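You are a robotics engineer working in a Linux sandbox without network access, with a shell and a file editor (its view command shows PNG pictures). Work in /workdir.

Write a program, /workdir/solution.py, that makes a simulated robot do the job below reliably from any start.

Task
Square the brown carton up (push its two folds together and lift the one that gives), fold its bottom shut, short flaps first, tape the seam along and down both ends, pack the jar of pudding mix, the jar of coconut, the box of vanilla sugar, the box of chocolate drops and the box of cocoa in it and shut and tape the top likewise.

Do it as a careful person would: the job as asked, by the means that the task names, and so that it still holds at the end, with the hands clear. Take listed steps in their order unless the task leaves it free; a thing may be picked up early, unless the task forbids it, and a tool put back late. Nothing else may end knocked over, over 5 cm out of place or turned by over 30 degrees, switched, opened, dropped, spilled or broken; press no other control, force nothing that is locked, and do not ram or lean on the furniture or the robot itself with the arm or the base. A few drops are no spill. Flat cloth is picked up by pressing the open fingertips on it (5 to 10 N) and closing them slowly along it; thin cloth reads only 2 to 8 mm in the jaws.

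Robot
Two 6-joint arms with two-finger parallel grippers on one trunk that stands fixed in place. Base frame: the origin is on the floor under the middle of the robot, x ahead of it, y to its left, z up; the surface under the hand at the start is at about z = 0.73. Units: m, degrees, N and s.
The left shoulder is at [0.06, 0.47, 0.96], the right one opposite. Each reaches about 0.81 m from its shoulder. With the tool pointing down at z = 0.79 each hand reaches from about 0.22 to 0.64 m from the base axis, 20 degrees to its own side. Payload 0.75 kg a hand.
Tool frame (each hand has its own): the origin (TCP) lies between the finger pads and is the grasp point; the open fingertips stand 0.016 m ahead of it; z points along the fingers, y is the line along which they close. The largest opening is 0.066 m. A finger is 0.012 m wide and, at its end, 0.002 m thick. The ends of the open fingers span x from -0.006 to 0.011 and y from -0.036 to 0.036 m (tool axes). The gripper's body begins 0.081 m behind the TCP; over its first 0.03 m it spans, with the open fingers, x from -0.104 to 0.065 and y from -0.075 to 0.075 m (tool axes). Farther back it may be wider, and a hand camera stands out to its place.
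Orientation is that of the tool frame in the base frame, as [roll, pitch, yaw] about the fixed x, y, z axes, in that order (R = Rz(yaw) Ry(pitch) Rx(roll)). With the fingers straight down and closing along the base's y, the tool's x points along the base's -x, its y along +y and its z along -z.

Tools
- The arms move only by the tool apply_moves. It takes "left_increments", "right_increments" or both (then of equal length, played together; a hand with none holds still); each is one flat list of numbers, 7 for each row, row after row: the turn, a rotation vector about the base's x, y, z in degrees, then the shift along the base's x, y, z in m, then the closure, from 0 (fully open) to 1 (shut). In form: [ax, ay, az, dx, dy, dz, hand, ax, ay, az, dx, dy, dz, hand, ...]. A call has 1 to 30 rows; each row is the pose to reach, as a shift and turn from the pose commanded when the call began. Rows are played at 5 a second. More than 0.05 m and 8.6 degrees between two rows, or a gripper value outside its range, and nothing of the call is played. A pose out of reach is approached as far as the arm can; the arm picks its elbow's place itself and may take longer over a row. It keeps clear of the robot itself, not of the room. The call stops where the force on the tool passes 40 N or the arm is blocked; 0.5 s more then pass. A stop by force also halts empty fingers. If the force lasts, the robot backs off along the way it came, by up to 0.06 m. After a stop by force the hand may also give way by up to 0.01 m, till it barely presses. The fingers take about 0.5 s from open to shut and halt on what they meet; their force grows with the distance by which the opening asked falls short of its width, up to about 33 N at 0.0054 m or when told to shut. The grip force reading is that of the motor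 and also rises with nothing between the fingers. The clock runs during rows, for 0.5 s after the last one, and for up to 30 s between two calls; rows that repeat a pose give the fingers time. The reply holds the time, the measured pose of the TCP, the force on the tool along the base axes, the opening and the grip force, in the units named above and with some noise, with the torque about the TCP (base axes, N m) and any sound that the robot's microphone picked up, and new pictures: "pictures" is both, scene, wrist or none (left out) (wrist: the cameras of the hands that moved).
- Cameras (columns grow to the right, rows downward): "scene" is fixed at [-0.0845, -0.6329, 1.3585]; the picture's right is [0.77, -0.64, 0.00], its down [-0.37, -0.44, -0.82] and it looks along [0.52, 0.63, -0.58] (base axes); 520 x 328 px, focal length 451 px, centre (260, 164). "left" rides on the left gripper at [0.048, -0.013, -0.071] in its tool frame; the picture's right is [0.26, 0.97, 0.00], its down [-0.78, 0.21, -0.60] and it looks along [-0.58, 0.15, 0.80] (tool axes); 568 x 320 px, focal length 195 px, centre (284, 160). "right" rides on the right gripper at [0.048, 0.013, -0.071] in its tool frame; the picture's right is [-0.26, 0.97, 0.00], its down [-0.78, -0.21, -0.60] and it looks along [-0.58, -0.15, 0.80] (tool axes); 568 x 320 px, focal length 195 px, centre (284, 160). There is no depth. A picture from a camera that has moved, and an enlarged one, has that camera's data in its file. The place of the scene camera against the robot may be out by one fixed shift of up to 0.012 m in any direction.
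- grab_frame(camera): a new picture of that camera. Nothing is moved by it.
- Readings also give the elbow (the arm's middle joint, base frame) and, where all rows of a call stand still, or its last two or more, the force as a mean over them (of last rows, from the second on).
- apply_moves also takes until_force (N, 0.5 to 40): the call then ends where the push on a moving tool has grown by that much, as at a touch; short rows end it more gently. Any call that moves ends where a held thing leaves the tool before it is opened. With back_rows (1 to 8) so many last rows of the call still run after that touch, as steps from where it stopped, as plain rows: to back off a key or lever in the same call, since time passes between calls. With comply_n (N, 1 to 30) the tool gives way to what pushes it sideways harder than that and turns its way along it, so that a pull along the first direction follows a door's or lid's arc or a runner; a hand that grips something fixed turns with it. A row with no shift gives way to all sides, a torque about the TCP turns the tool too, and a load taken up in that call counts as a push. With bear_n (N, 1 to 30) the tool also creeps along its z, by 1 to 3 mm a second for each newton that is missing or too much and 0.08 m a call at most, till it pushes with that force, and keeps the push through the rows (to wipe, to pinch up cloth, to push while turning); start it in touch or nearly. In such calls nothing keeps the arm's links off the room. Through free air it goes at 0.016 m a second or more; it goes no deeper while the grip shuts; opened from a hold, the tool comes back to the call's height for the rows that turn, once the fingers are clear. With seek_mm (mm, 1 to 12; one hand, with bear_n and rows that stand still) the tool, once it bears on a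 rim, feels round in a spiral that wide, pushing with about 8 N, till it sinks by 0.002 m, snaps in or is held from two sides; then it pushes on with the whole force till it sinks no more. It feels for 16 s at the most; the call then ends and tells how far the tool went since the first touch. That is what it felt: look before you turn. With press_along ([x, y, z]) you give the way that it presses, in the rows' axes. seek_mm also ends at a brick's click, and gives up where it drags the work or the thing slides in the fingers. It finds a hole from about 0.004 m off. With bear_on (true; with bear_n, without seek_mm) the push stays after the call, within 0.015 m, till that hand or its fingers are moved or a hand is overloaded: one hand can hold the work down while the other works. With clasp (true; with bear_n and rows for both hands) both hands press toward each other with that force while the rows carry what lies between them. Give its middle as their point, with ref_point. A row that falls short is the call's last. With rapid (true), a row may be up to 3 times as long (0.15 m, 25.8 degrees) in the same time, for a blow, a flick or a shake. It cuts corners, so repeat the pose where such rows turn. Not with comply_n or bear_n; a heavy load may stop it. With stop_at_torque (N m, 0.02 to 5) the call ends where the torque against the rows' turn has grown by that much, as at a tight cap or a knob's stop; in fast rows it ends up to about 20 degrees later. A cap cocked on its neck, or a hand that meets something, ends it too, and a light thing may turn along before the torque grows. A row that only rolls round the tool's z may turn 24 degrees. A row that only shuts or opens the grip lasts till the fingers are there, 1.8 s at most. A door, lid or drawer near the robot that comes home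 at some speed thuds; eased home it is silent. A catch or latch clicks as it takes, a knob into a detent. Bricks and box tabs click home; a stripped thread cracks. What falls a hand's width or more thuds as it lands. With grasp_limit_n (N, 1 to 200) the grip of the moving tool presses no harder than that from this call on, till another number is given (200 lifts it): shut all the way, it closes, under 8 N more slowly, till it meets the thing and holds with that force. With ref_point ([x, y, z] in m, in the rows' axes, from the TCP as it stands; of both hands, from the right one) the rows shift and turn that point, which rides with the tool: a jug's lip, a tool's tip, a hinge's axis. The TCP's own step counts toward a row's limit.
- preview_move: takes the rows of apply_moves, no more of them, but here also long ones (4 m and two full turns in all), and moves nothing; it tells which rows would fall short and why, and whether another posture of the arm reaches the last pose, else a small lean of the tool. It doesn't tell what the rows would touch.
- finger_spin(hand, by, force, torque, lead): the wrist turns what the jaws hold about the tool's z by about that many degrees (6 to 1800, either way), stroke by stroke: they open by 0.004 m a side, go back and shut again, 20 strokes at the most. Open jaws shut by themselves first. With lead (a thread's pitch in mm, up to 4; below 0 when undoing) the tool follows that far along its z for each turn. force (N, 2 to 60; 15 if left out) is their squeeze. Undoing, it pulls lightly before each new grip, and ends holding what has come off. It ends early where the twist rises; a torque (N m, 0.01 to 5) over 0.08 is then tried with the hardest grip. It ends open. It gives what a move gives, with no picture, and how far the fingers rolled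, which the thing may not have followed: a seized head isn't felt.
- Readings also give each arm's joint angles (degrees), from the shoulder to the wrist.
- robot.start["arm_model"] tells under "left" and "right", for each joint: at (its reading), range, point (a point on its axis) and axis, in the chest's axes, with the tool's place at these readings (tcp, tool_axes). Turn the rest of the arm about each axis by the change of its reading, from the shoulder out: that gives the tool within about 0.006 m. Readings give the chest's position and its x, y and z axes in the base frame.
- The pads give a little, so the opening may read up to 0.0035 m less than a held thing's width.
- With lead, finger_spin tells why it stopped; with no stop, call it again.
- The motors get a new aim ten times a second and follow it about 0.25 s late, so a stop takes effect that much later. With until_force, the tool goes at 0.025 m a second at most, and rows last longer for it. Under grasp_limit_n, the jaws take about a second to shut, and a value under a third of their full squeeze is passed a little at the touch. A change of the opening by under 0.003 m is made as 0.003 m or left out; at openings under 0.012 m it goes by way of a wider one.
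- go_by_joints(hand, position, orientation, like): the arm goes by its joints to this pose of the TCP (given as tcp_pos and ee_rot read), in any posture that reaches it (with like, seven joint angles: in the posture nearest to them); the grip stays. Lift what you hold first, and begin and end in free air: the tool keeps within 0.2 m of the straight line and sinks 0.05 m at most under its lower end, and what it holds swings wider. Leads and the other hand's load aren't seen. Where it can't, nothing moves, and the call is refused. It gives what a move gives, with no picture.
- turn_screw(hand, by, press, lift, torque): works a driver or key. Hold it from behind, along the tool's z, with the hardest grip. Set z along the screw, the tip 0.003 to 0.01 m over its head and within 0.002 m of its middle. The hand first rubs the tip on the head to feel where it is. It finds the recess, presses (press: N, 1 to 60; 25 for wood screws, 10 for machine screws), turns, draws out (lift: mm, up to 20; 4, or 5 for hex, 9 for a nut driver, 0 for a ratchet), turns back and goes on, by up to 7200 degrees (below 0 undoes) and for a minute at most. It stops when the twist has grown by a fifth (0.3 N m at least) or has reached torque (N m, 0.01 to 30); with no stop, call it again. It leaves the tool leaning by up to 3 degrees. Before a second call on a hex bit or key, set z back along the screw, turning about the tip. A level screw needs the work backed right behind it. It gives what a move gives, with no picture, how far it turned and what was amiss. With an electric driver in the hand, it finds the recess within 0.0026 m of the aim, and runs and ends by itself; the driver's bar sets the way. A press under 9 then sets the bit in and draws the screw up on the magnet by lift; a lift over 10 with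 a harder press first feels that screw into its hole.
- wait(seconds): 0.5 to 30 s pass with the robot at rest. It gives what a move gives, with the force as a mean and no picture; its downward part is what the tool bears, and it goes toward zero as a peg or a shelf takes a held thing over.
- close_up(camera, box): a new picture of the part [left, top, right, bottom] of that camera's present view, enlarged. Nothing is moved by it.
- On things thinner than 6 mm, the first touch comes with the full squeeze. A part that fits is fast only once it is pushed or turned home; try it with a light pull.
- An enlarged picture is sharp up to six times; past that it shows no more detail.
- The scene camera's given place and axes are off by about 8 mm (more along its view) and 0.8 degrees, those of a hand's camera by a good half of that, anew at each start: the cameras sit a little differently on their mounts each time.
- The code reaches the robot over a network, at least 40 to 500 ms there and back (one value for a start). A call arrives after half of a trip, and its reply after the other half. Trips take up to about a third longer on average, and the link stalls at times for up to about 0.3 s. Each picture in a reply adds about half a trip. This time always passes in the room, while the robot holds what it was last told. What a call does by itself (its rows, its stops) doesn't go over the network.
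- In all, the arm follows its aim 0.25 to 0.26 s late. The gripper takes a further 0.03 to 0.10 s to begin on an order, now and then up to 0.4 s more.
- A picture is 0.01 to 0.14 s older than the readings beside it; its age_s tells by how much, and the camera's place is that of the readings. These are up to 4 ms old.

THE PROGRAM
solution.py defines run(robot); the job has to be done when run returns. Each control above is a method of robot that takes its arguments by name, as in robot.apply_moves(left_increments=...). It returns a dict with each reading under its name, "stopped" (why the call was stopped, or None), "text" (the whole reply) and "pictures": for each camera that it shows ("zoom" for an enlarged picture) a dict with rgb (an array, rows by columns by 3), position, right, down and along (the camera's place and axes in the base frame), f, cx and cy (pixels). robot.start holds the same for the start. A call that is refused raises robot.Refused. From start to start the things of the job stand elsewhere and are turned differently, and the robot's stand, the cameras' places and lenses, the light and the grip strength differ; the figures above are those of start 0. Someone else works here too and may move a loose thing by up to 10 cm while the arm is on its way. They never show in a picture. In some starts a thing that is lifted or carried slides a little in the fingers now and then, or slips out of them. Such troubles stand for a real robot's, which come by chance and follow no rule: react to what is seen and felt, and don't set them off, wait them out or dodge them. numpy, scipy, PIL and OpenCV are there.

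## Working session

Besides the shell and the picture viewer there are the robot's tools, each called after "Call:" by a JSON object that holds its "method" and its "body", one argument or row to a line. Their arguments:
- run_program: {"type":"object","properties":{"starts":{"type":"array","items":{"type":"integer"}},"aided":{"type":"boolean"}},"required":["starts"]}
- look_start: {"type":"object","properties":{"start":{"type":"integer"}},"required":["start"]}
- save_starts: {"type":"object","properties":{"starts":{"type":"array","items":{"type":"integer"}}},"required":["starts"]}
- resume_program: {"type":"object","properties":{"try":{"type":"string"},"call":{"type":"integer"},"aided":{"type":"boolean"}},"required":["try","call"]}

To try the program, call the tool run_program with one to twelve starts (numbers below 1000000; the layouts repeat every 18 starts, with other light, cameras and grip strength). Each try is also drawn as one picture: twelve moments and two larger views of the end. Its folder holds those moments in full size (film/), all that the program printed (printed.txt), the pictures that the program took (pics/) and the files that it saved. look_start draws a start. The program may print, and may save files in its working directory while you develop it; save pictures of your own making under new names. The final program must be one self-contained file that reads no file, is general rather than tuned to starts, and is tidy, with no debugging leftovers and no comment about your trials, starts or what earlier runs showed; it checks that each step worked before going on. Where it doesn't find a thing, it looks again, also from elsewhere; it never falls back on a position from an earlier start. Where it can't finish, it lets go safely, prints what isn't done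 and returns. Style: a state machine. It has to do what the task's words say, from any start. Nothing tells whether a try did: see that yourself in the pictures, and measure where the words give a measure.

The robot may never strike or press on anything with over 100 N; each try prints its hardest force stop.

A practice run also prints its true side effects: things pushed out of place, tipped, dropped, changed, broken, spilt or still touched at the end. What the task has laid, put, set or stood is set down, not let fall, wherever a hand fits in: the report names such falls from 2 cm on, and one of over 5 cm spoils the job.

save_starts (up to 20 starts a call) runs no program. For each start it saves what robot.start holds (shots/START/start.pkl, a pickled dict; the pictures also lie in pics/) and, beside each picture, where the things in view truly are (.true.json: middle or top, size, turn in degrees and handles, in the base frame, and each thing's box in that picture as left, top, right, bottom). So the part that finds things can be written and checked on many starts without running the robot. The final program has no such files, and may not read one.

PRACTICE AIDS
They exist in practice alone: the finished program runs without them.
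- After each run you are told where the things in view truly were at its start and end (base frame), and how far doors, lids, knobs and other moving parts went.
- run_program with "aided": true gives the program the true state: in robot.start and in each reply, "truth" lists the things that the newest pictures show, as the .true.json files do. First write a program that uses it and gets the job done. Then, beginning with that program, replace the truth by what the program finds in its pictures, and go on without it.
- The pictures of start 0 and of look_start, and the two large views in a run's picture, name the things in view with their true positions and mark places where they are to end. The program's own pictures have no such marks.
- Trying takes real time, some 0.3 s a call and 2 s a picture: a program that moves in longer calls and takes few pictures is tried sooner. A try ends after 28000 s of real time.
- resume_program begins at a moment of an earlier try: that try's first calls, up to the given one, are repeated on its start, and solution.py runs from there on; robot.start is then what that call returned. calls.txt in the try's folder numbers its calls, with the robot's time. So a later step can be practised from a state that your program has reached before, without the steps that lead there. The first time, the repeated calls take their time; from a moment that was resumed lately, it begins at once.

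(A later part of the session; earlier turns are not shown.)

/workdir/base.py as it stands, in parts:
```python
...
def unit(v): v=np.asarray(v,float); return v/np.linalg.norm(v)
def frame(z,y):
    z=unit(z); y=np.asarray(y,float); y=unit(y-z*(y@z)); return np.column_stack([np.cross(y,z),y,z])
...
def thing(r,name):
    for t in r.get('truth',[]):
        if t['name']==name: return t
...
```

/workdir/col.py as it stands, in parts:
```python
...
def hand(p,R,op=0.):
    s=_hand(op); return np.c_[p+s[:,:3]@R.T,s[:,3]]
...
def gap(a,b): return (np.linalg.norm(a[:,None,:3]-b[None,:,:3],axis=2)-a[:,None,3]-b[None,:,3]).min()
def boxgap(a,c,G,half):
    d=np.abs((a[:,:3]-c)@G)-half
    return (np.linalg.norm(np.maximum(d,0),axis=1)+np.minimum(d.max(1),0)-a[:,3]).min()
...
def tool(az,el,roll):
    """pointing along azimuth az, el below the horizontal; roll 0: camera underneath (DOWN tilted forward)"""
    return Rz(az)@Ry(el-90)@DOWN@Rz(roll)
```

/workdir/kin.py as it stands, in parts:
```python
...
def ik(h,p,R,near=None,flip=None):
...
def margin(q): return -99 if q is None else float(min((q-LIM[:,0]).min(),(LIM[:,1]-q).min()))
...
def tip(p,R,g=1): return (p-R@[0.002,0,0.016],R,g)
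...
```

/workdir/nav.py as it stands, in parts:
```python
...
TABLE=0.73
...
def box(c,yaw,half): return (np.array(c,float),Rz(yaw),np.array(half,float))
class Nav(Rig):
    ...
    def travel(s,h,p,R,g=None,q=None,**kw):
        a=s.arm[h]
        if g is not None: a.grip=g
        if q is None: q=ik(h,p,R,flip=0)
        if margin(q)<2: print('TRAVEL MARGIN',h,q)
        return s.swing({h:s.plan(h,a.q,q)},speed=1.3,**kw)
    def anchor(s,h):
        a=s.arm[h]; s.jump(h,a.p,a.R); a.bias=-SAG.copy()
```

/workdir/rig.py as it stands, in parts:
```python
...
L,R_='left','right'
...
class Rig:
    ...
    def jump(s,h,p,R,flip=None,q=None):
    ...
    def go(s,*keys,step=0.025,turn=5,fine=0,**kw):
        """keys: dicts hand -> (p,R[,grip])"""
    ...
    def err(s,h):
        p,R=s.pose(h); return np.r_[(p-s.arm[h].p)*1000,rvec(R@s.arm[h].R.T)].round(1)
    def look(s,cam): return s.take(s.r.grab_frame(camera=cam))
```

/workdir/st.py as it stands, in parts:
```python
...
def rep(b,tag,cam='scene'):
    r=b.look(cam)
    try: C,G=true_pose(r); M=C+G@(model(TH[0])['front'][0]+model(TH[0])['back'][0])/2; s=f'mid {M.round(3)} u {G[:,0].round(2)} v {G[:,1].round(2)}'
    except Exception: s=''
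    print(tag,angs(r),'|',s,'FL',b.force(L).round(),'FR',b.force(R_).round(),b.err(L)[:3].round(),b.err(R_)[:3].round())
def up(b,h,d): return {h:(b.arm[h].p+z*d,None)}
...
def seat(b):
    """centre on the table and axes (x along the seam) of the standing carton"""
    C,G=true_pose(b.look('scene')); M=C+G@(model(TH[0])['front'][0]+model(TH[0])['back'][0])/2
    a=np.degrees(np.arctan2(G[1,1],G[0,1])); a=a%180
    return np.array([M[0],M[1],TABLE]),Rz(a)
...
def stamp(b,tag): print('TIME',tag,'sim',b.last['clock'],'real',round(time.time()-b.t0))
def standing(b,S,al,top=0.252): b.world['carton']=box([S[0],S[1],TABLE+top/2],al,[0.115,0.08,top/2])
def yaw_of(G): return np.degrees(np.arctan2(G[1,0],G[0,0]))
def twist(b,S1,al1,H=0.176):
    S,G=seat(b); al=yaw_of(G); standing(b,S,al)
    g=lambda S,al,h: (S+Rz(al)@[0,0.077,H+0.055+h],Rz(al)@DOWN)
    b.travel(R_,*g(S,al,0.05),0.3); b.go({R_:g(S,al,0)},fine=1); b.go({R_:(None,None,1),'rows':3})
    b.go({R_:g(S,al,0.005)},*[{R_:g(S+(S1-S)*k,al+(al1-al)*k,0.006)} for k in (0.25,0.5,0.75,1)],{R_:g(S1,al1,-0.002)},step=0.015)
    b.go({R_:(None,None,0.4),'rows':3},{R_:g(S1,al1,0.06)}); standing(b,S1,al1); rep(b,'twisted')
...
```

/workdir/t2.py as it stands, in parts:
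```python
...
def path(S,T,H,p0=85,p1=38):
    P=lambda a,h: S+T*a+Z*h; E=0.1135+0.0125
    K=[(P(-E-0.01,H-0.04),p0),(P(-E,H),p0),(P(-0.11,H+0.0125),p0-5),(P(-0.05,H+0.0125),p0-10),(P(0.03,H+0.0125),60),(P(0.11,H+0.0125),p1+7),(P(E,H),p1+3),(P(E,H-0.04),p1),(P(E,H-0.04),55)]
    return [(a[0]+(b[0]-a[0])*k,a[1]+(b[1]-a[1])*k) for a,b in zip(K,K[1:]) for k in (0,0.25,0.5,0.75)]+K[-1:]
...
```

```bash
cd /workdir; tail -33 runs/048_start15/calls.txt | head -16; cat > t1.py <<'E'
from col import *
for S in ([0.42,-0.13,0.73],[0.42,-0.07,0.73],[0.38,-0.07,0.73],[0.46,-0.07,0.73]):
  S=np.array(S)
  for al in (150,):
    t=np.array([cs(al),sn(al),0])
    for h,sg,azs in (('left',1,(330,315)),('right',-1,(150,130,110,90))):
      for az in azs:
        s=''
        for f,el in ((-25,45),(-25,60),(90,60),(135,65),(150,76)):
            e=sg*t; P=S+e*0.111+Z*0.1725+(-e*sn(f)+Z*cs(f))*0.055
            R=tool(az,el,0); q=ik(h,tip(P,R)[0],R,flip=0); s+=f' {margin(q):4.0f}'
        print(S[:2],al,h,az,s,q if q is None else q.round())
E
python t1.py
```

```text
122 273.1 s apply_moves
123 273.6 s grab_frame
124 276.1 s apply_moves
125 277.4 s go_by_joints
126 278.6 s go_by_joints
127 279.0 s grab_frame
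128 284.1 s apply_moves
129 285.4 s apply_moves
130 286.6 s apply_moves
131 288.3 s apply_moves
132 292.2 s apply_moves
133 295.4 s apply_moves
134 295.8 s grab_frame
135 296.5 s grab_frame
136 300.9 s apply_moves
137 305.1 s apply_moves
[ 0.42 -0.13] 150 left 330    44   39   22   20   12 [65. 58. 32. -8. 78. 36.]
[ 0.42 -0.13] 150 left 315    48   42   25   23   15 [64. 55. 38. -5. 74. 20.]
[ 0.42 -0.13] 150 right 150   -99  -99   22   20   25 [  30.   45.   57.   12.   85. -122.]
[ 0.42 -0.13] 150 right 130   -99   12   31   28   29 [  29.   41.   64.   14.   77. -104.]
[ 0.42 -0.13] 150 right 110    28   29   38   34   32 [ 29.  38.  71.  15.  70. -86.]
[ 0.42 -0.13] 150 right 90    40   39   45   40   36 [ 30.  34.  77.  14.  62. -66.]
[ 0.42 -0.07] 150 left 330    54   50   35   33   29 [63. 41. 64. -8. 63. 36.]
[ 0.42 -0.07] 150 left 315    58   53   38   35   30 [61. 40. 66. -5. 60. 18.]
[ 0.42 -0.07] 150 right 150   -99  -99  -99    8   14 [  35.   56.   37.   13.   93. -115.]
[ 0.42 -0.07] 150 right 130   -99  -99   23   20   20 [ 35.  50.  49.  14.  83. -97.]
[ 0.42 -0.07] 150 right 110    23   22   33   28   25 [ 35.  45.  58.  14.  74. -79.]
[ 0.42 -0.07] 150 right 90    36   33   40   34   29 [ 35.  41.  65.  12.  66. -59.]
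[ 0.38 -0.07] 150 left 330    56   52   38   36   32 [ 67.  38.  71. -10.  60.  41.]
[ 0.38 -0.07] 150 left 315    60   55   41   38   34 [65. 36. 73. -6. 57. 23.]
[ 0.38 -0.07] 150 right 150   -99  -99   23   21   25 [  37.   45.   57.   13.   83. -115.]
[ 0.38 -0.07] 150 right 130    17   21   32   29   29 [ 37.  41.  65.  14.  75. -97.]
[ 0.38 -0.07] 150 right 110    33   33   39   35   32 [ 37.  38.  71.  14.  68. -78.]
[ 0.38 -0.07] 150 right 90    43   41   46   40   36 [ 38.  34.  77.  13.  61. -57.]
[ 0.46 -0.07] 150 left 330    52   47   31   29   24 [59. 46. 55. -7. 66. 31.]
[ 0.46 -0.07] 150 left 315    55   50   34   31   25 [58. 45. 58. -3. 64. 14.]
[ 0.46 -0.07] 150 right 150   -99  -99  -99  -99  -99 None
[ 0.46 -0.07] 150 right 130   -99  -99  -99  -99  -99 None
[ 0.46 -0.07] 150 right 110   -99  -99   24   19   15 [ 32.  55.  38.  14.  84. -79.]
[ 0.46 -0.07] 150 right 90    27   21   33   27   20 [ 33.  50.  49.  12.  74. -59.]
```

```bash
cd /workdir; cat > solution.py <<'E'
import sys,time; sys.path.insert(0,'/workdir')
from st import *
def run(robot):
    b=Nav(robot)
    S,G=seat(b); t=G[:,0]; side={L:1,R_:-1}; H=0.1725; print(S,t)
    def pose(h,f,r=0.055):
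        e=side[h]*t; d=-e*sn(f)+z*cs(f); n=e*cs(f)+z*sn(f)
        el=np.interp(f,[0,90,135,160],[45,55,62,80 if h==R_ else 62])
        return tip(S+e*0.11+z*H+d*r+n*0.004,frame(-e*cs(el)-z*sn(el),e*side[h]))
    for h in side: b.jump(h,*pose(h,5)[:2])
    a=5
    for e,hold in [(118,20),(70,0),(118,30),(70,0),(118,30),(70,0)]:
        b.go(*[{h:pose(h,f) for h in side} for f in np.linspace(a,e,int(abs(e-a)/12)+2)[1:]]); a=e
        if hold: b.r.wait(seconds=hold)
        rep(b,e)
    b.go(*[{h:pose(h,min(f,145) if h==L else f) for h in side} for f in (90,110,130,145,160)]); rep(b,160)
    b.r.wait(seconds=10)
    b.go(*[{h:pose(h,f) for h in side} for f in (145,130,110,90,70)]); rep(b,70)
E
```

```text
(no output)
```

Call:
{"method": "resume_program", "body": {
  "try": "runs/047_start15",
  "call": 123,
  "aided": true
}}

```text
start 15: the program ran to its end; ended at 393 s after 23 calls; force stops 1, the hardest at 40 N; side effects: none; picture: runs/050_start15/film.png
truly, at the start (base frame, m): jar of pudding mix middle [0.342, 0.039, 0.763], turned -177.0 degrees; brown carton inside top [0.366, -0.17, 0.808], turned -85.0 degrees; jar of coconut middle [0.458, 0.146, 0.763], turned 45.0 degrees; box of vanilla sugar middle [0.339, 0.197, 0.748], turned 158.0 degrees; box of chocolate drops middle [0.631, 0.171, 0.749], turned 46.0 degrees; box of cocoa middle [0.504, 0.269, 0.761], turned -164.0 degrees; brown carton left wall middle [0.407, -0.131, 0.738], turned to 2.0 degrees (shut 90.0, open 0.0); brown carton left bottom flap middle [0.322, -0.139, 0.738], turned to 0.0 degrees (shut 90.0, open 0.0); brown carton front bottom flap middle [0.322, -0.174, 0.732], turned to 0.0 degrees (shut 90.0, open 0.0); brown carton left top flap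 middle [0.491, -0.123, 0.738], turned to 0.0 degrees (shut 90.0, open 0.0); brown carton front top flap middle [0.499, -0.158, 0.732], turned to 0.0 degrees (shut 90.0, open 0.0); brown carton back wall middle [0.423, -0.315, 0.741], turned to 178.0 degrees (shut 90.0, open 0.0); brown carton back bottom flap middle [0.335, -0.323, 0.741], turned to 0.0 degrees (shut 90.0, open 0.0); brown carton back top flap middle [0.512, -0.307, 0.741], turned to 0.0 degrees (shut 90.0, open 0.0); carton leaflet middle [0.797, -0.151, 0.863], turned -103.0 degrees
truly, at the end (base frame, m): brown carton middle [0.341, -0.2, 0.856], turned -80.0 degrees; jar of pudding mix middle [0.342, 0.056, 0.763], turned -175.0 degrees; brown carton inside top [0.416, -0.187, 0.901], turned -80.0 degrees; jar of coconut middle [0.46, 0.172, 0.763], turned 51.0 degrees; box of vanilla sugar middle [0.339, 0.197, 0.748], turned 158.0 degrees; box of chocolate drops middle [0.631, 0.171, 0.749], turned 46.0 degrees; box of cocoa middle [0.504, 0.269, 0.761], turned -164.0 degrees; brown carton right bottom flap middle [0.43, -0.262, 0.91], turned to 79.6 degrees (shut 90.0, open 0.0); brown carton left bottom flap middle [0.403, -0.115, 0.912], turned to 76.2 degrees (shut 90.0, open 0.0); brown carton right wall middle [0.436, -0.299, 0.856], turned to 88.8 degrees (shut 90.0, open 0.0); brown carton left wall middle [0.397, -0.078, 0.856], turned to 88.8 degrees (shut 90.0, open 0.0); brown carton back bottom flap middle [0.492, -0.177, 0.945], turned to 0.2 degrees (shut 90.0, open 0.0); brown carton front bottom flap middle [0.341, -0.2, 0.945], turned to 0.0 degrees (shut 90.0, open 0.0); brown carton back wall middle [0.493, -0.177, 0.856], turned to 91.2 degrees (shut 90.0, open 0.0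); brown carton right top flap middle [0.436, -0.299, 0.772], turned to 0.0 degrees (shut 90.0, open 0.0); brown carton left top flap middle [0.397, -0.078, 0.772], turned to -0.0 degrees (shut 90.0, open 0.0)
truly, parts that move: brown carton left wall turns from 90 (shut) to 0 (open) degrees: 2 at the start, 2 to 88.8 on the way, 88.8 at the end; brown carton left bottom flap turns from 90 (shut) to 0 (open) degrees: 0 at the start, 0 to 125.6 on the way, 76.2 at the end; brown carton front bottom flap turns from 90 (shut) to 0 (open) degrees: 0 at the start, 0 to 0 on the way, 0 at the end; brown carton left top flap turns from 90 (shut) to 0 (open) degrees: 0 at the start, 0 to 0 on the way, -0 at the end; brown carton front top flap turns from 90 (shut) to 0 (open) degrees: 0 at the start, 0 to 0 on the way, 0 at the end; brown carton back wall turns from 90 (shut) to 0 (open) degrees: 178 at the start, 91.2 to 178 on the way, 91.2 at the end; brown carton back bottom flap turns from 90 (shut) to 0 (open) degrees: 0 at the start, 0 to 0.3 on the way, 0.2 at the end; brown carton back top flap turns from 90 (shut) to 0 (open) degrees: 0 at the start, 0 to 0 on the way, 0 at the end
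[ 0.4174 -0.185   0.73  ] [-0.1845  0.9828  0.    ]
118 bB=0.3 lB=112.9 rB=119.1 w=87.4 | mid [ 0.417 -0.185  0.856] u [ 0. -0. -1.] v [-0.18  0.98 -0.  ] FL [-17.  27.   0.] FR [ 0. -0.  6.] [-0.  1.  3.] [-2. -0.  2.]
70 bB=0.3 lB=78.5 rB=77.0 w=87.4 | mid [ 0.418 -0.185  0.856] u [-0. -0. -1.] v [-0.18  0.98  0.  ] FL [ 19. -29.   0.] FR [ 0.  2. -8.] [  0.   1. -13.] [-0. -1. -2.]
118 lB=115.6 rB=119.5 w=87.7 | mid [ 0.417 -0.185  0.856] u [-0.  0. -1.] v [-0.18  0.98  0.  ] FL [-16.  24.  -1.] FR [ 2. -0.  7.] [-0.  1.  1.] [-0. -1.  1.]
70 lB=80.0 rB=77.0 w=87.7 | mid [ 0.417 -0.184  0.856] u [-0. -0. -1.] v [-0.18  0.98 -0.  ] FL [ 20. -28.   2.] FR [ 0.  2. -7.] [ -1.   2. -14.] [ 0. -0. -2.]
118 lB=114.5 rB=120.1 w=87.7 | mid [ 0.417 -0.184  0.856] u [-0. -0. -1.] v [-0.18  0.98  0.  ] FL [-17.  26.   0.] FR [ 3. -0.  6.] [-0.  0.  1.] [-1. -1.  0.]
70 lB=79.8 rB=77.0 w=87.6 | mid [ 0.417 -0.183  0.856] u [ 0. -0. -1.] v [-0.18  0.98 -0.  ] FL [ 20. -30.   1.] FR [ 1.  1. -8.] [ -1.   0. -14.] [-0. -0. -2.]
STOP stopped in row 8 (left hand): the force on the tool passed its limit at 40 N (the readings are from after the stop); the commanded pose is now the mea
160 lB=125.5 rB=134.6 w=87.9 | mid [ 0.416 -0.182  0.856] u [ 0. -0. -1.] v [-0.18  0.98 -0.  ] FL [ 15. -24.   5.] FR [6. 5. 1.] [0. 0. 0.] [0. 0. 0.]
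70 lB=76.2 rB=79.6 w=88.8 | mid [ 0.417 -0.189  0.856] u [-0. -0. -1.] v [-0.17  0.98  0.  ] FL [ 20. -29.   2.] FR [ 1.  1. -8.] [ 2. -0.  6.] [ 1. -4.  4.]
```

```bash
cd /workdir
cat >> col.py <<'E'
def prong(S,al,H,sg,I,psi,el,rho,w):
    """sg=+1: hand at the +t end. I=(a,l,h) inner fingertip. Its long flap is on the side -sg*n... returns TCP pose"""
    t=np.array([cs(al),sn(al),0]); n=np.array([-sn(al),cs(al),0])
    A=-sg*t; Lat=sg*n                      # inward along the seam, inward from its long flap
    P=S+sg*t*0.111-Lat*0.075+Z*H+A*I[0]+Lat*I[1]+Z*I[2]
    zt=(A*cs(psi)+Lat*sn(psi))*cs(el)-Z*sn(el); y0=unit(np.cross(Z,zt)); y0=y0*-np.sign(y0@Lat); upv=unit(Z-zt*(zt@Z))
    d=y0*cs(rho)+upv*sn(rho); return P,zt,d
E
cat > t1.py <<'E'
from col import *
def flaps(S,al,H,f,fs=90):
    t=np.array([cs(al),sn(al),0]); n=np.array([-sn(al),cs(al),0]); B=[]
    for sg in (1,-1):
        d=-sg*n*sn(f)+Z*cs(f); B.append((S+sg*n*0.0767+Z*(H+0.002)+d*0.0375,np.column_stack([t,d,np.cross(t,d)]),[0.11,0.0375,0.00175]))
    B.append((S+Z*(H-0.05),Rz(al),[0.113,0.0785,0.05])); return B
for S,al,psi in (([0.424,-0.129,0.73],150,-35),([0.42,-0.08,0.73],145,-30)):
  S=np.array(S); H=0.1745; t=np.array([cs(al),sn(al),0]); n=np.array([-sn(al),cs(al),0])
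  for I,ps,el,rho,w in (((0.03,0.035,0),psi,45,10,0.066),((0.03,0.035,0),psi,45,30,0.066),((0.03,0.04,0),psi,45,50,0.06),((0.03,0.045,0),psi,45,70,0.055),((0.03,0.045,0),psi,45,90,0.045)):
    s=''; As=[]
    for h,sg in (('left',1),('right',-1)):
        P,zt,d=prong(S,al,H,sg,I,-ps,el,rho,w); R=frame(zt,d)
        if (R[:,0]@Z)>0.3 or (rho>60 and R[:,0]@(sg*n)>0): R=frame(zt,-d)
        p=P+d*w/2-R@[0.002,0,0.016]; q=ik(h,p,R,flip=0); O=P+d*w
        o=((O-S)@(-sg*t)+0.111,(O-S)@(sg*n)+0.075,O[2]-S[2]-H); f=np.degrees(np.arctan2(o[1]+0.003,o[2]-0.002)); A=hand(p,R,w); As.append(A)
        if h=='left': s+=f'O {np.round(o,3)} f {f:.0f} gaps {[round(boxgap(A[24:],*b)*1000) for b in flaps(S,al,H,max(f,0))]} fingers {[round(boxgap(A[4:24],*b)*1000) for b in flaps(S,al,H,max(f,0))]}'
        s+=f' {h} az {np.degrees(np.arctan2(zt[1],zt[0])):.0f} {q if q is None else q.round()}'
    print(rho,s,round(gap(*As),3))
E
python t1.py
```

```text
10 O [ 0.074 -0.014  0.008] f -60 gaps [125, 8, 45] fingers [113, 12, 6] left az -65 [ 53.  29.  86.  23.  22. -40.] right az 115 [  15.   28.   88.   45.   78. -106.] 0.168
30 O [0.082 0.002 0.023] f 12 gaps [99, 15, 49] fingers [109, 4, 6] left az -65 [ 54.  30.  84.  20.  23. -56.] right az 115 [ 16.  28.  87.  45.  79. -84.] 0.151
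50 O [0.079 0.027 0.033] f 45 gaps [73, 45, 51] fingers [70, -6, 5] left az -65 [ 56.  30.  82.  16.  24. -71.] right az 115 [ 17.  30.  83.  45.  80. -62.] 0.108
70 O [0.071 0.051 0.037] f 57 gaps [72, 52, 55] fingers [39, -9, 4] left az -65 [ 58.  31.  81.  13.  24. -87.] right az 115 [ 18.  32.  78.  45.  81. -40.] 0.085
90 O [0.056 0.063 0.032] f 66 gaps [75, 56, 56] fingers [24, -9, 4] left az -65 [  59.   30.   83.   12.   23. -105.] right az 115 [ 18.  35.  75.  45.  81. -19.] 0.103
10 O [ 0.07  -0.017  0.008] f -67 gaps [119, 10, 46] fingers [112, 15, 6] left az -65 [ 49.  23.  97.  36.  19. -56.] right az 115 [  21.   29.   87.   47.   75. -102.] 0.173
30 O [ 0.079 -0.003  0.023] f 0 gaps [108, 8, 48] fingers [113, 2, 6] left az -65 [ 50.  23.  95.  32.  21. -71.] right az 115 [ 22.  29.  86.  47.  75. -80.] 0.158
50 O [0.077 0.023 0.033] f 40 gaps [69, 38, 50] fingers [73, -4, 5] left az -65 [ 52.  23.  94.  28.  21. -86.] right az 115 [ 22.  31.  81.  47.  76. -58.] 0.116
70 O [0.071 0.047 0.037] f 55 gaps [68, 50, 54] fingers [43, -7, 4] left az -65 [  54.   23.   94.   24.   20. -101.] right az 115 [ 23.  34.  76.  46.  78. -36.] 0.089
90 O [0.058 0.061 0.032] f 65 gaps [72, 56, 58] fingers [25, -8, 4] left az -65 [  55.   23.   95.   23.   19. -119.] right az 115 [ 23.  36.  73.  46.  79. -15.] 0.101
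```

```bash
cd /workdir; python - <<'E'
s=open('col.py').read(); s=s[:s.index('def prong')]
s+='''def prong(S,al,H,sg,f,psi,el,li,w,sink=0.,ai=0.028):
    """sg=+1: hand at the +t end; one fingertip on the short flap, the other on the long flap at angle f"""
    t=np.array([cs(al),sn(al),0]); n=np.array([-sn(al),cs(al),0]); A=-sg*t; Lat=sg*n
    o=S+sg*t*0.111-Lat*0.0767+Z*H; P=o+A*ai+Lat*li+Z*(0.003-sink); o=o+Z*0.002
    zt=(A*cs(psi)+Lat*sn(psi))*cs(el)-Z*sn(el); y0=unit(np.cross(Z,zt)); y0=y0*-np.sign(y0@Lat); upv=unit(Z-zt*(zt@Z))
    m=-Lat*cs(f)+Z*sn(f); rho=np.arange(-10,120.); D=y0*cs(rho)[:,None]+upv*sn(rho)[:,None]
    e=(P+D*w-o)@m-0.005; k=int(np.argmax(e))
    k+=int(np.argmin(np.abs(e[k:]))); d=D[k]
    R=frame(zt,-d)
    if R[:,0]@(-upv*cs(rho[k])+y0*sn(rho[k]))<0: R=frame(zt,d)
    return (P+d*w/2-R@[0.002,0,0.016],R,1-w/0.066),(rho[k],e[k],(P+d*w-o)@(Lat*sn(f)+Z*cs(f)),(P+d*w-o)@A)
'''
open('col.py','w').write(s)
s=open('t1.py').read(); s=s[:s.index('for S,al,psi')]
s+='''S=np.array([0.424,-0.129,0.73]); al=150; H=0.1728
for h,sg,psi,el in (('left',1,20,42),('right',-1,35,42),('right',-1,35,35)):
  for f,li,w in ((-25,0.026,0.066),(0,0.036,0.066),(15,0.045,0.062),(30,0.054,0.058),(45,0.062,0.052),(60,0.07,0.044),(68,0.072,0.036)):
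    (p,R,g),info=prong(S,al,H,sg,f,psi,el,li,w); q=ik(h,p,R,flip=0); A=hand(p,R,w)
    k=int(A[0,2]>A[1,2]); B=flaps(S,al,H,max(f,0))
    print(h,f,np.round(info,3),'body',[round(boxgap(A[24:],*b)*1000) for b in B],'inner',[round(boxgap(A[k:24:2],*b)*1000) for b in B[:2]],q if q is None else q.round())
'''
open('t1.py','w').write(s)
E
python t1.py
```

```text
left -25 [32.     0.     0.032  0.069] body [114, 18, 56] inner [119, 11] [ 58.  26.  91. -21.  16.  -7.]
left 0 [36.     0.     0.03   0.071] body [101, 16, 51] inner [109, 20] [ 59.  27.  89. -23.  17.  -8.]
left 15 [29.     0.     0.023  0.065] body [88, 20, 46] inner [93, 21] [ 60.  28.  89. -25.  17.   2.]
left 30 [12.    -0.003  0.01   0.055] body [65, 28, 45] inner [65, 17] [ 61.  28.  90. -29.  17.  23.]
left 45 [29.    -0.009  0.032  0.059] body [58, 36, 44] inner [41, 11] [ 62.  29.  86. -29.  19.   7.]
left 60 [48.    -0.008  0.056  0.059] body [57, 38, 43] inner [20, 2] [ 64.  31.  84. -30.  21. -10.]
left 68 [60.    -0.006  0.067  0.054] body [59, 39, 44] inner [11, -4] [ 65.  31.  83. -31.  22. -21.]
right -25 [22.     0.     0.024  0.077] body [18, 133, 56] inner [2, 120] [ 13.  28.  89.  48.  80. -96.]
right 0 [22.    -0.     0.019  0.077] body [13, 125, 49] inner [11, 110] [ 14.  29.  87.  48.  80. -95.]
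right 15 [ 4.    -0.     0.003  0.066] body [20, 102, 42] inner [11, 96] [  14.   31.   86.   48.   80. -113.]
right 30 [ 3.    -0.01   0.007  0.063] body [29, 79, 38] inner [8, 72] [  15.   32.   83.   48.   80. -113.]
right 45 [24.    -0.015  0.034  0.067] body [32, 69, 34] inner [3, 48] [ 16.  34.  79.  48.  81. -89.]
right 60 [48.    -0.012  0.063  0.063] body [32, 64, 35] inner [-3, 26] [ 18.  36.  74.  48.  82. -62.]
right 68 [61.    -0.009  0.074  0.055] body [34, 64, 37] inner [-8, 17] [ 18.  38.  71.  48.  83. -48.]
right -25 [23.    -0.     0.027  0.075] body [25, 140, 54] inner [2, 120] [ 11.  30.  89.  53.  84. -99.]
right 0 [23.     0.     0.022  0.075] body [18, 131, 46] inner [11, 110] [ 12.  31.  87.  54.  83. -97.]
right 15 [5.    0.    0.004 0.066] body [28, 110, 38] inner [12, 97] [  12.   33.   86.   54.   83. -116.]
right 30 [10.    -0.009  0.013  0.065] body [33, 87, 33] inner [10, 77] [  13.   34.   83.   54.   83. -109.]
right 45 [31.    -0.013  0.04   0.066] body [29, 76, 29] inner [7, 52] [ 15.  36.  79.  54.  84. -85.]
right 60 [53.    -0.009  0.067  0.06 ] body [27, 67, 29] inner [1, 29] [ 16.  38.  74.  54.  85. -60.]
right 68 [64.    -0.006  0.075  0.052] body [29, 66, 31] inner [-5, 19] [ 16.  40.  71.  54.  85. -48.]
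```

```bash
cd /workdir; python - <<'E'
s=open('col.py').read(); s=s[:s.index('def prong')]
s+='''def prong(S,al,H,sg,ai,li,hi,rho,w,psi=12,el=38):
    """sg=+1: hand at the +t end; one fingertip at (ai,li,hi) on the short flap, the other outside the long flap"""
    t=np.array([cs(al),sn(al),0]); n=np.array([-sn(al),cs(al),0]); A=-sg*t; Lat=sg*n
    o=S+sg*t*0.111-Lat*0.0767+Z*H; P=o+A*ai+Lat*li+Z*(0.002+hi)
    R=tool(np.degrees(np.arctan2(A[1],A[0]))-psi,el,-rho); d=R[:,1]; O=P+d*w-o-Z*0.002
    return (P+d*w/2-R@[0.002,0,0.016],R,1-w/0.066),(O@A,O@Lat,O[2],np.degrees(np.arctan2(O@Lat,O[2])+np.arcsin(0.004/np.hypot(O@Lat,O[2]))),np.hypot(O@Lat,O[2]))
'''
s=s.replace('el,-rho)','el,rho*ROLL)').replace('def prong','ROLL=1\ndef prong')
open('col.py','w').write(s)
s=open('t1.py').read(); s=s[:s.index('S=np.array([0.424')]
s+='''S=np.array([0.41,-0.11,0.73]); al=130; H=0.1728
for h,sg in (('left',1),('right',-1)):
  for li,rho,w in ((0.028,20,0.066),(0.03,40,0.066),(0.04,45,0.066),(0.05,50,0.064),(0.058,55,0.058),(0.064,60,0.05),(0.066,65,0.04)):
    (p,R,g),info=prong(S,al,H,sg,0.03,li,0,rho,w); q=ik(h,p,R,flip=0); A=hand(p,R,w); f=info[3]
    B=flaps(S,al,H,max(f,0))
    print(h,li,rho,np.round(info,3),'body',[round(boxgap(A[24:],*b)*1000) for b in B],'inner',[round(boxgap(A[0:24:2],*b)*1000) for b in B[:2]],'outer',[round(boxgap(A[1:24:2],*b)*1000) for b in B[:2]],q if q is None else q.round())
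'''
open('t1.py','w').write(s)
E
python t1.py | head -3; sed -i 's/^ROLL=1/ROLL=-1/' col.py; python t1.py
```

```text
left 0.028 20 [  0.056  -0.03    0.018 -52.523   0.035] body [111, 23, 51] inner [116, 18] outer [177, 24] [ 49.  25.  97.  56.  12. -84.]
left 0.03 40 [  0.066  -0.014   0.033 -16.423   0.036] body [96, 20, 52] inner [115, 18] outer [161, 8] [ 50.  25.  95.  48.  12. -95.]
left 0.04 45 [0.068 0.    0.037 6.75  0.037] body [77, 20, 49] inner [103, 25] outer [141, -2] [ 52.  25.  95.  43.  12. -94.]
left 0.028 20 [   0.029   -0.036   -0.018 -110.805    0.04 ] body [112, 31, 57] inner [115, 18] outer [184, 33] [ 48.  25. 101.  76.  11. -64.]
left 0.03 40 [   0.015   -0.025   -0.033 -137.83     0.042] body [109, 31, 59] inner [114, 19] outer [175, 30] [ 49.  25. 103.  87.  10. -55.]
left 0.04 45 [   0.012   -0.012   -0.037 -156.508    0.039] body [100, 33, 60] inner [105, 28] outer [163, 24] [ 51.  25. 104.  91.   9. -53.]
left 0.05 50 [  0.009   0.003  -0.039 180.764   0.039] body [110, 63, 60] inner [95, 42] outer [144, -6] [ 53.  25. 104.  94.   7. -50.]
left 0.058 55 [  0.008   0.019  -0.037 158.079   0.042] body [98, 62, 59] inner [81, 47] outer [105, -5] [ 54.  25. 104.  95.   6. -45.]
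left 0.064 60 [  0.009   0.034  -0.034 139.863   0.048] body [87, 63, 59] inner [62, 43] outer [69, -4] [ 56.  25. 104.  93.   5. -37.]
left 0.066 65 [  0.012   0.045  -0.029 126.826   0.053] body [79, 65, 59] inner [47, 35] outer [45, -4] [ 56.  25. 103.  86.   4. -24.]
right 0.028 20 [   0.029   -0.036   -0.018 -110.805    0.04 ] body [31, 112, 57] inner [18, 115] outer [33, 184] [  13.   26.   99.   51.   79. -147.]
right 0.03 40 [   0.015   -0.025   -0.033 -137.83     0.042] body [31, 109, 59] inner [19, 114] outer [30, 175] [  12.   28.   97.   51.   79. -167.]
right 0.04 45 [   0.012   -0.012   -0.037 -156.508    0.039] body [33, 100, 60] inner [28, 105] outer [24, 163] [  13.   30.   94.   51.   80. -171.]
right 0.05 50 [  0.009   0.003  -0.039 180.764   0.039] body [63, 110, 60] inner [42, 95] outer [-6, 144] [  14.   32.   91.   51.   80. -175.]
right 0.058 55 [  0.008   0.019  -0.037 158.079   0.042] body [62, 98, 59] inner [47, 81] outer [-5, 105] [  14.   34.   88.   51.   81. -178.]
right 0.064 60 [  0.009   0.034  -0.034 139.863   0.048] body [63, 87, 59] inner [43, 62] outer [-4, 69] [ 15.  35.  85.  51.  81. 178.]
right 0.066 65 [  0.012   0.045  -0.029 126.826   0.053] body [65, 79, 59] inner [35, 47] outer [-4, 45] [ 15.  36.  83.  51.  82. 175.]
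```

```bash
cd /workdir; sed -i '/^ROLL=/d; s/rho\*ROLL/rho/; s/psi=12,el=38/psi=10,el=45/' col.py; python t1.py
```

```text
left 0.028 20 [  0.056  -0.03    0.016 -55.518   0.034] body [103, 17, 54] inner [114, 19] outer [178, 24] [ 50.  26.  91.  21.  20. -47.]
left 0.03 40 [  0.068  -0.015   0.03  -19.036   0.033] body [93, 17, 55] inner [114, 20] outer [162, 8] [ 51.  26.  89.  17.  21. -63.]
left 0.04 45 [ 0.071 -0.     0.033  6.563  0.033] body [73, 18, 53] inner [100, 26] outer [142, -2] [ 53.  27.  88.  14.  21. -63.]
left 0.05 50 [ 0.071  0.016  0.035 30.145  0.038] body [56, 25, 51] inner [64, 18] outer [97, -1] [ 54.  27.  88.  11.  21. -64.]
left 0.058 55 [ 0.069  0.031  0.034 47.78   0.046] body [52, 36, 51] inner [37, 8] outer [62, 0] [ 56.  27.  88.   8.  20. -66.]
left 0.064 60 [ 0.064  0.045  0.031 59.822  0.054] body [51, 42, 51] inner [20, 0] outer [38, 0] [ 57.  27.  89.   6.  20. -67.]
left 0.066 65 [ 0.058  0.054  0.026 68.373  0.06 ] body [55, 45, 51] inner [12, -7] outer [24, 0] [ 58.  26.  90.   4.  19. -71.]
right 0.028 20 [  0.056  -0.03    0.016 -55.518   0.034] body [17, 103, 54] inner [19, 114] outer [24, 178] [  17.   22.   97.   45.   78. -100.]
right 0.03 40 [  0.068  -0.015   0.03  -19.036   0.033] body [17, 93, 55] inner [20, 114] outer [8, 162] [ 18.  23.  95.  45.  78. -78.]
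right 0.04 45 [ 0.071 -0.     0.033  6.563  0.033] body [18, 73, 53] inner [26, 100] outer [-2, 142] [ 19.  24.  92.  45.  79. -71.]
right 0.05 50 [ 0.071  0.016  0.035 30.145  0.038] body [25, 56, 51] inner [18, 64] outer [-1, 97] [ 20.  26.  89.  45.  79. -65.]
right 0.058 55 [ 0.069  0.031  0.034 47.78   0.046] body [36, 52, 51] inner [8, 37] outer [0, 62] [ 20.  29.  85.  45.  80. -59.]
right 0.064 60 [ 0.064  0.045  0.031 59.822  0.054] body [42, 51, 51] inner [0, 20] outer [0, 38] [ 20.  30.  82.  45.  81. -53.]
right 0.066 65 [ 0.058  0.054  0.026 68.373  0.06 ] body [45, 55, 51] inner [-7, 12] outer [0, 24] [ 20.  32.  80.  45.  81. -47.]
```

```bash
cd /workdir; cat >> st.py <<'E'
def prongs(b,H=0.1728,hold=6):
    S,G=seat(b); al=yaw_of(G); side={L:1,R_:-1}; standing(b,S,al,H+0.079)
    K=lambda *a: {h:prong(S,al,H,sg,*a)[0] for h,sg in side.items()}
    for h,w in K(-0.035,0.018,0.075,25,0.066).items(): b.travel(h,*w)
    b.go(K(0.025,0.026,0.022,25,0.066),step=0.015,fine=1); rep(b,'astride')
    b.go(K(0.03,0.028,-0.006,35,0.066),step=0.008); rep(b,'shorts')
    b.go(K(0.03,0.04,-0.006,48,0.066),K(0.03,0.052,-0.006,54,0.066),step=0.006); rep(b,30)
    b.go(K(0.03,0.062,-0.004,58,0.06),K(0.025,0.066,0,62,0.055),step=0.006); rep(b,55)
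    b.go(K(-0.014,0.072,-0.008,70,0.066),step=0.008); rep(b,'out')
    b.go(K(-0.014,0.078,-0.03,70,0.066),K(-0.014,0.08,-0.048,70,0.066),step=0.008); rep(b,'down')
    b.r.wait(seconds=hold)
    b.go(K(-0.02,0.07,0.0,70,0.066),K(-0.06,0.05,0.06,60,0.066)); rep(b,'free')
def hold(b,S,al,H,x=0.085):
    t=Rz(al)[:,0]; R=tool(al+180,42,0); P=lambda h,w: tip(S+t*x+z*(H+h),R,1-w/0.066)
    b.travel(L,*P(0.075,0.066)); b.go({L:P(0.045,0.066)},fine=1)
    b.go({L:P(0.025,0.06)},{L:P(0.01,0.04)},{L:P(-0.008,0.028)},step=0.006); rep(b,'held')
def getgun(b):
    b.travel(R_,[0.42,-0.55,0.95],DOWN,0); g=thing(b.look('right'),'red tape gun'); print(g)
    G=Rz(g['yaw']); p=np.array(g['centre'])+G@GP; b.home=(p,G)
    for dy in (0,4,-4,8,-8):
        R=Rz(dy)@G@GR; qs=[ik(R_,p+z*h,R,flip=0) for h in (0,0.05,0.1)]
        if max(abs(q[3]) for q in qs)<166 and np.ptp([q[3] for q in qs])<90: break
    print(dy,qs); b.world['gun']=box(g['centre'],g['yaw'],[0.16,0.065,0.03])
    b.travel(R_,p+z*0.07,R,0.2); b.go({R_:(p+z*0.03,R)},fine=1); b.go({R_:(p,R)},step=0.01,fine=1); print(b.err(R_))
    b.go({R_:(None,None,1),'rows':3}); b.go(up(b,R_,0.1),step=0.012,pictures='wrist'); b.gun=True; del b.world['gun']
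    print('gun',b.last['right_opening'],thing(b.last,'red tape gun'),b.pose(R_)[0])
E
cat > solution.py <<'E'
import sys,time; sys.path.insert(0,'/workdir')
from st import *
def run(robot):
    b=Nav(robot); stamp(b,0)
    b.go({L:(b.arm[L].p+[-0.05,0.15,0.03],None),R_:(b.arm[R_].p+[0,-0.08,0.06],None)})
    for h in SG: b.anchor(h)
    twist(b,np.array([0.41,-0.11,TABLE]),130); stamp(b,2)
    prongs(b); stamp(b,3)
    S,G=seat(b); al=yaw_of(G); standing(b,S,al,0.23)
    getgun(b); stamp(b,4)
    hold(b,S,al,0.178); stamp(b,5)
E
```

```text
(no output)
```

Call:
{"method": "resume_program", "body": {
  "try": "runs/047_start15",
  "call": 123,
  "aided": true
}}

```text
start 15: the program ran to its end; ended at 362 s after 45 calls; force stops 0; side effects: carton back bottom is still touched; tape gun is still touched; picture: runs/051_start15/film.png
truly, at the start (base frame, m): jar of pudding mix middle [0.342, 0.039, 0.763], turned -177.0 degrees; brown carton inside top [0.366, -0.17, 0.808], turned -85.0 degrees; jar of coconut middle [0.458, 0.146, 0.763], turned 45.0 degrees; box of vanilla sugar middle [0.339, 0.197, 0.748], turned 158.0 degrees; box of chocolate drops middle [0.631, 0.171, 0.749], turned 46.0 degrees; box of cocoa middle [0.504, 0.269, 0.761], turned -164.0 degrees; brown carton left wall middle [0.407, -0.131, 0.738], turned to 2.0 degrees (shut 90.0, open 0.0); brown carton left bottom flap middle [0.322, -0.139, 0.738], turned to 0.0 degrees (shut 90.0, open 0.0); brown carton front bottom flap middle [0.322, -0.174, 0.732], turned to 0.0 degrees (shut 90.0, open 0.0); brown carton left top flap middle [0.491, -0.123, 0.738], turned to 0.0 degrees (shut 90.0, open 0.0); brown carton front top flap middle [0.499, -0.158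, 0.732], turned to 0.0 degrees (shut 90.0, open 0.0); brown carton back wall middle [0.423, -0.315, 0.741], turned to 178.0 degrees (shut 90.0, open 0.0); brown carton back bottom flap middle [0.335, -0.323, 0.741], turned to 0.0 degrees (shut 90.0, open 0.0); brown carton back top flap middle [0.512, -0.307, 0.741], turned to 0.0 degrees (shut 90.0, open 0.0); carton leaflet middle [0.797, -0.151, 0.863], turned -103.0 degrees
truly, at the end (base frame, m): brown carton middle [0.402, -0.185, 0.856], turned -44.0 degrees; jar of pudding mix middle [0.342, 0.056, 0.763], turned -175.0 degrees; brown carton inside top [0.455, -0.13, 0.901], turned -44.0 degrees; jar of coconut middle [0.46, 0.172, 0.763], turned 51.0 degrees; box of vanilla sugar middle [0.339, 0.197, 0.748], turned 158.0 degrees; box of chocolate drops middle [0.631, 0.171, 0.749], turned 46.0 degrees; box of cocoa middle [0.504, 0.269, 0.761], turned -164.0 degrees; brown carton left bottom flap middle [0.402, -0.077, 0.903], turned to 90.0 degrees (shut 90.0, open 0.0); brown carton left wall middle [0.374, -0.051, 0.856], turned to 91.1 degrees (shut 90.0, open 0.0); red tape gun middle [0.534, -0.578, 0.846], turned -1.0 degrees; brown carton back bottom flap middle [0.48, -0.099, 0.907], turned to 90.3 degrees (shut 90.0, open 0.0); brown carton front bottom flap middle [0.413, -0.174, 0.942], turned to 23.8 degrees (shut 90.0, open 0.0); brown carton back wall middle [0.506, -0.072, 0.856], turned to 88.9 degrees (shut 90.0, open 0.0); brown carton left top flap middle [0.374, -0.051, 0.771], turned to -0.0 degrees (shut 90.0, open 0.0); brown carton right bottom flap middle [0.507, -0.18, 0.903], turned to 90.0 degrees (shut 90.0, open 0.0); brown carton back top flap middle [0.506, -0.072, 0.768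], turned to 0.8 degrees (shut 90.0, open 0.0)
truly, parts that move: brown carton left wall turns from 90 (shut) to 0 (open) degrees: 2 at the start, 2 to 92.4 on the way, 91.1 at the end; brown carton left bottom flap turns from 90 (shut) to 0 (open) degrees: 0 at the start, 0 to 95.3 on the way, 90 at the end; brown carton front bottom flap turns from 90 (shut) to 0 (open) degrees: 0 at the start, -0.5 to 45.8 on the way, 23.8 at the end; brown carton left top flap turns from 90 (shut) to 0 (open) degrees: 0 at the start, 0 to 0 on the way, -0 at the end; brown carton front top flap turns from 90 (shut) to 0 (open) degrees: 0 at the start, -12.3 to 1.1 on the way, -0.6 at the end; brown carton back wall turns from 90 (shut) to 0 (open) degrees: 178 at the start, 87.6 to 178 on the way, 88.9 at the end; brown carton back bottom flap turns from 90 (shut) to 0 (open) degrees: 0 at the start, 0 to 90.3 on the way, 90.3 at the end; brown carton back top flap turns from 90 (shut) to 0 (open) degrees: 0 at the start, 0 to 1.1 on the way, 0.8 at the end
TIME 0 sim 273.6 real 0
FAR left [ 0.0012 -0.0005  0.0331]
twisted bB=0.3 fB=-0.5 fT=0.4 lB=76.1 rB=77.0 w=87.4 | mid [ 0.411 -0.108  0.856] u [ 0. -0. -1.] v [-0.63  0.78 -0.  ] FL [-2.  2.  2.] FR [ 2.  1. -6.] [-1.  1. -5.] [-2.  1. -1.]
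TIME 2 sim 294.4 real 45
astride bB=0.3 fB=-0.5 fT=0.4 lB=76.1 rB=77.0 w=87.4 | mid [ 0.411 -0.108  0.856] u [ 0. -0. -1.] v [-0.63  0.78 -0.  ] FL [-4.  3.  2.] FR [5. 2. 1.] [ 1. -2.  2.] [ 1.  1. -0.]
shorts bB=0.3 fB=-0.5 fT=-1.7 lB=93.9 rB=107.5 w=87.4 | mid [ 0.414 -0.106  0.856] u [-0. -0. -1.] v [-0.63  0.78 -0.  ] FL [-6.  8.  5.] FR [ 3. -2.  9.] [ 1. -1.  8.] [ 3. -1.  7.]
30 bB=10.8 fB=16.0 fT=-1.1 lB=95.3 rB=112.0 w=87.4 | mid [ 0.422 -0.102  0.856] u [-0. -0. -1.] v [-0.66  0.75  0.  ] FL [-4. 22.  2.] FR [-19. -15.   3.] [18. 13.  6.] [-0. -6. -0.]
FAR left [ 0.022   0.0137 -0.0005]
55 bB=39.0 fB=36.9 lB=95.1 rB=106.9 w=88.2 | mid [ 0.423 -0.098  0.856] u [-0. -0. -1.] v [-0.77  0.64  0.  ] FL [18. -7. -2.] FR [-16.  -9.   1.] [22. 14. -0.] [-6. -3. -5.]
out bB=41.1 fB=43.9 lB=88.5 rB=113.4 w=92.4 | mid [ 0.437 -0.116  0.856] u [-0. -0. -1.] v [-0.82  0.57  0.  ] FL [ 13. -10.   3.] FR [-22.  -4.   2.] [8. 4. 5.] [-5.  3. -0.]
FAR right [-0.0007  0.0097  0.0384]
down bB=84.5 fB=45.4 fT=-11.2 lB=89.5 rB=113.7 w=91.8 | mid [ 0.445 -0.105  0.855] u [-0. -0. -1.] v [-0.83  0.56  0.  ] FL [ 6. -1. 11.] FR [-13.  -6.  34.] [10.  3. 11.] [-1. 10. 38.]
free bB=50.1 fB=23.8 lB=88.0 rB=85.9 w=91.2 | mid [ 0.461 -0.123  0.857] u [-0. -0. -1.] v [-0.69  0.72 -0.  ] FL [  8. -13.  -2.] FR [ 1.  1. -6.] [-1.  1. -3.] [-0.  1. -8.]
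TIME 3 sim 329.9 real 130
{'name': 'red tape gun', 'centre': [0.534, -0.572, 0.759], 'size': [0.307, 0.125, 0.058], 'yaw': 0.0, 'tilt': 0, 'foot_top_z': [0.73, 0.788], 'handles': [[0.44, -0.589, 0.759]]}
0 [array([-22.356 ,  32.2716, 127.5411, 142.626 ,  25.2992,  17.8875]), array([-22.356 ,  22.7003, 128.7637, 128.2825,  19.2971,  33.3558]), array([-22.356 ,  13.8837, 128.2355, 100.6475,  15.3046,  62.23  ])]
[ 1.9  0.3  1.2 -0.2 -0.2  0.3]
gun 0.022 {'name': 'red tape gun', 'centre': [0.532, -0.576, 0.842], 'size': [0.307, 0.125, 0.058], 'yaw': -1.0, 'tilt': 10, 'foot_top_z': [0.787, 0.897], 'handles': [[0.439, -0.593, 0.858]]} [ 0.4831 -0.5898  0.8446]
TIME 4 sim 351.6 real 173
held bB=90.3 bT=0.8 fB=23.8 lB=90.0 rB=90.0 w=91.1 | mid [ 0.454 -0.128  0.856] u [-0.  0. -1.] v [-0.72  0.69  0.  ] FL [ 1. -5. 12.] FR [  5.  -2. -10.] [-2. -5. 14.] [-2. -2. -6.]
TIME 5 sim 361.2 real 200
```

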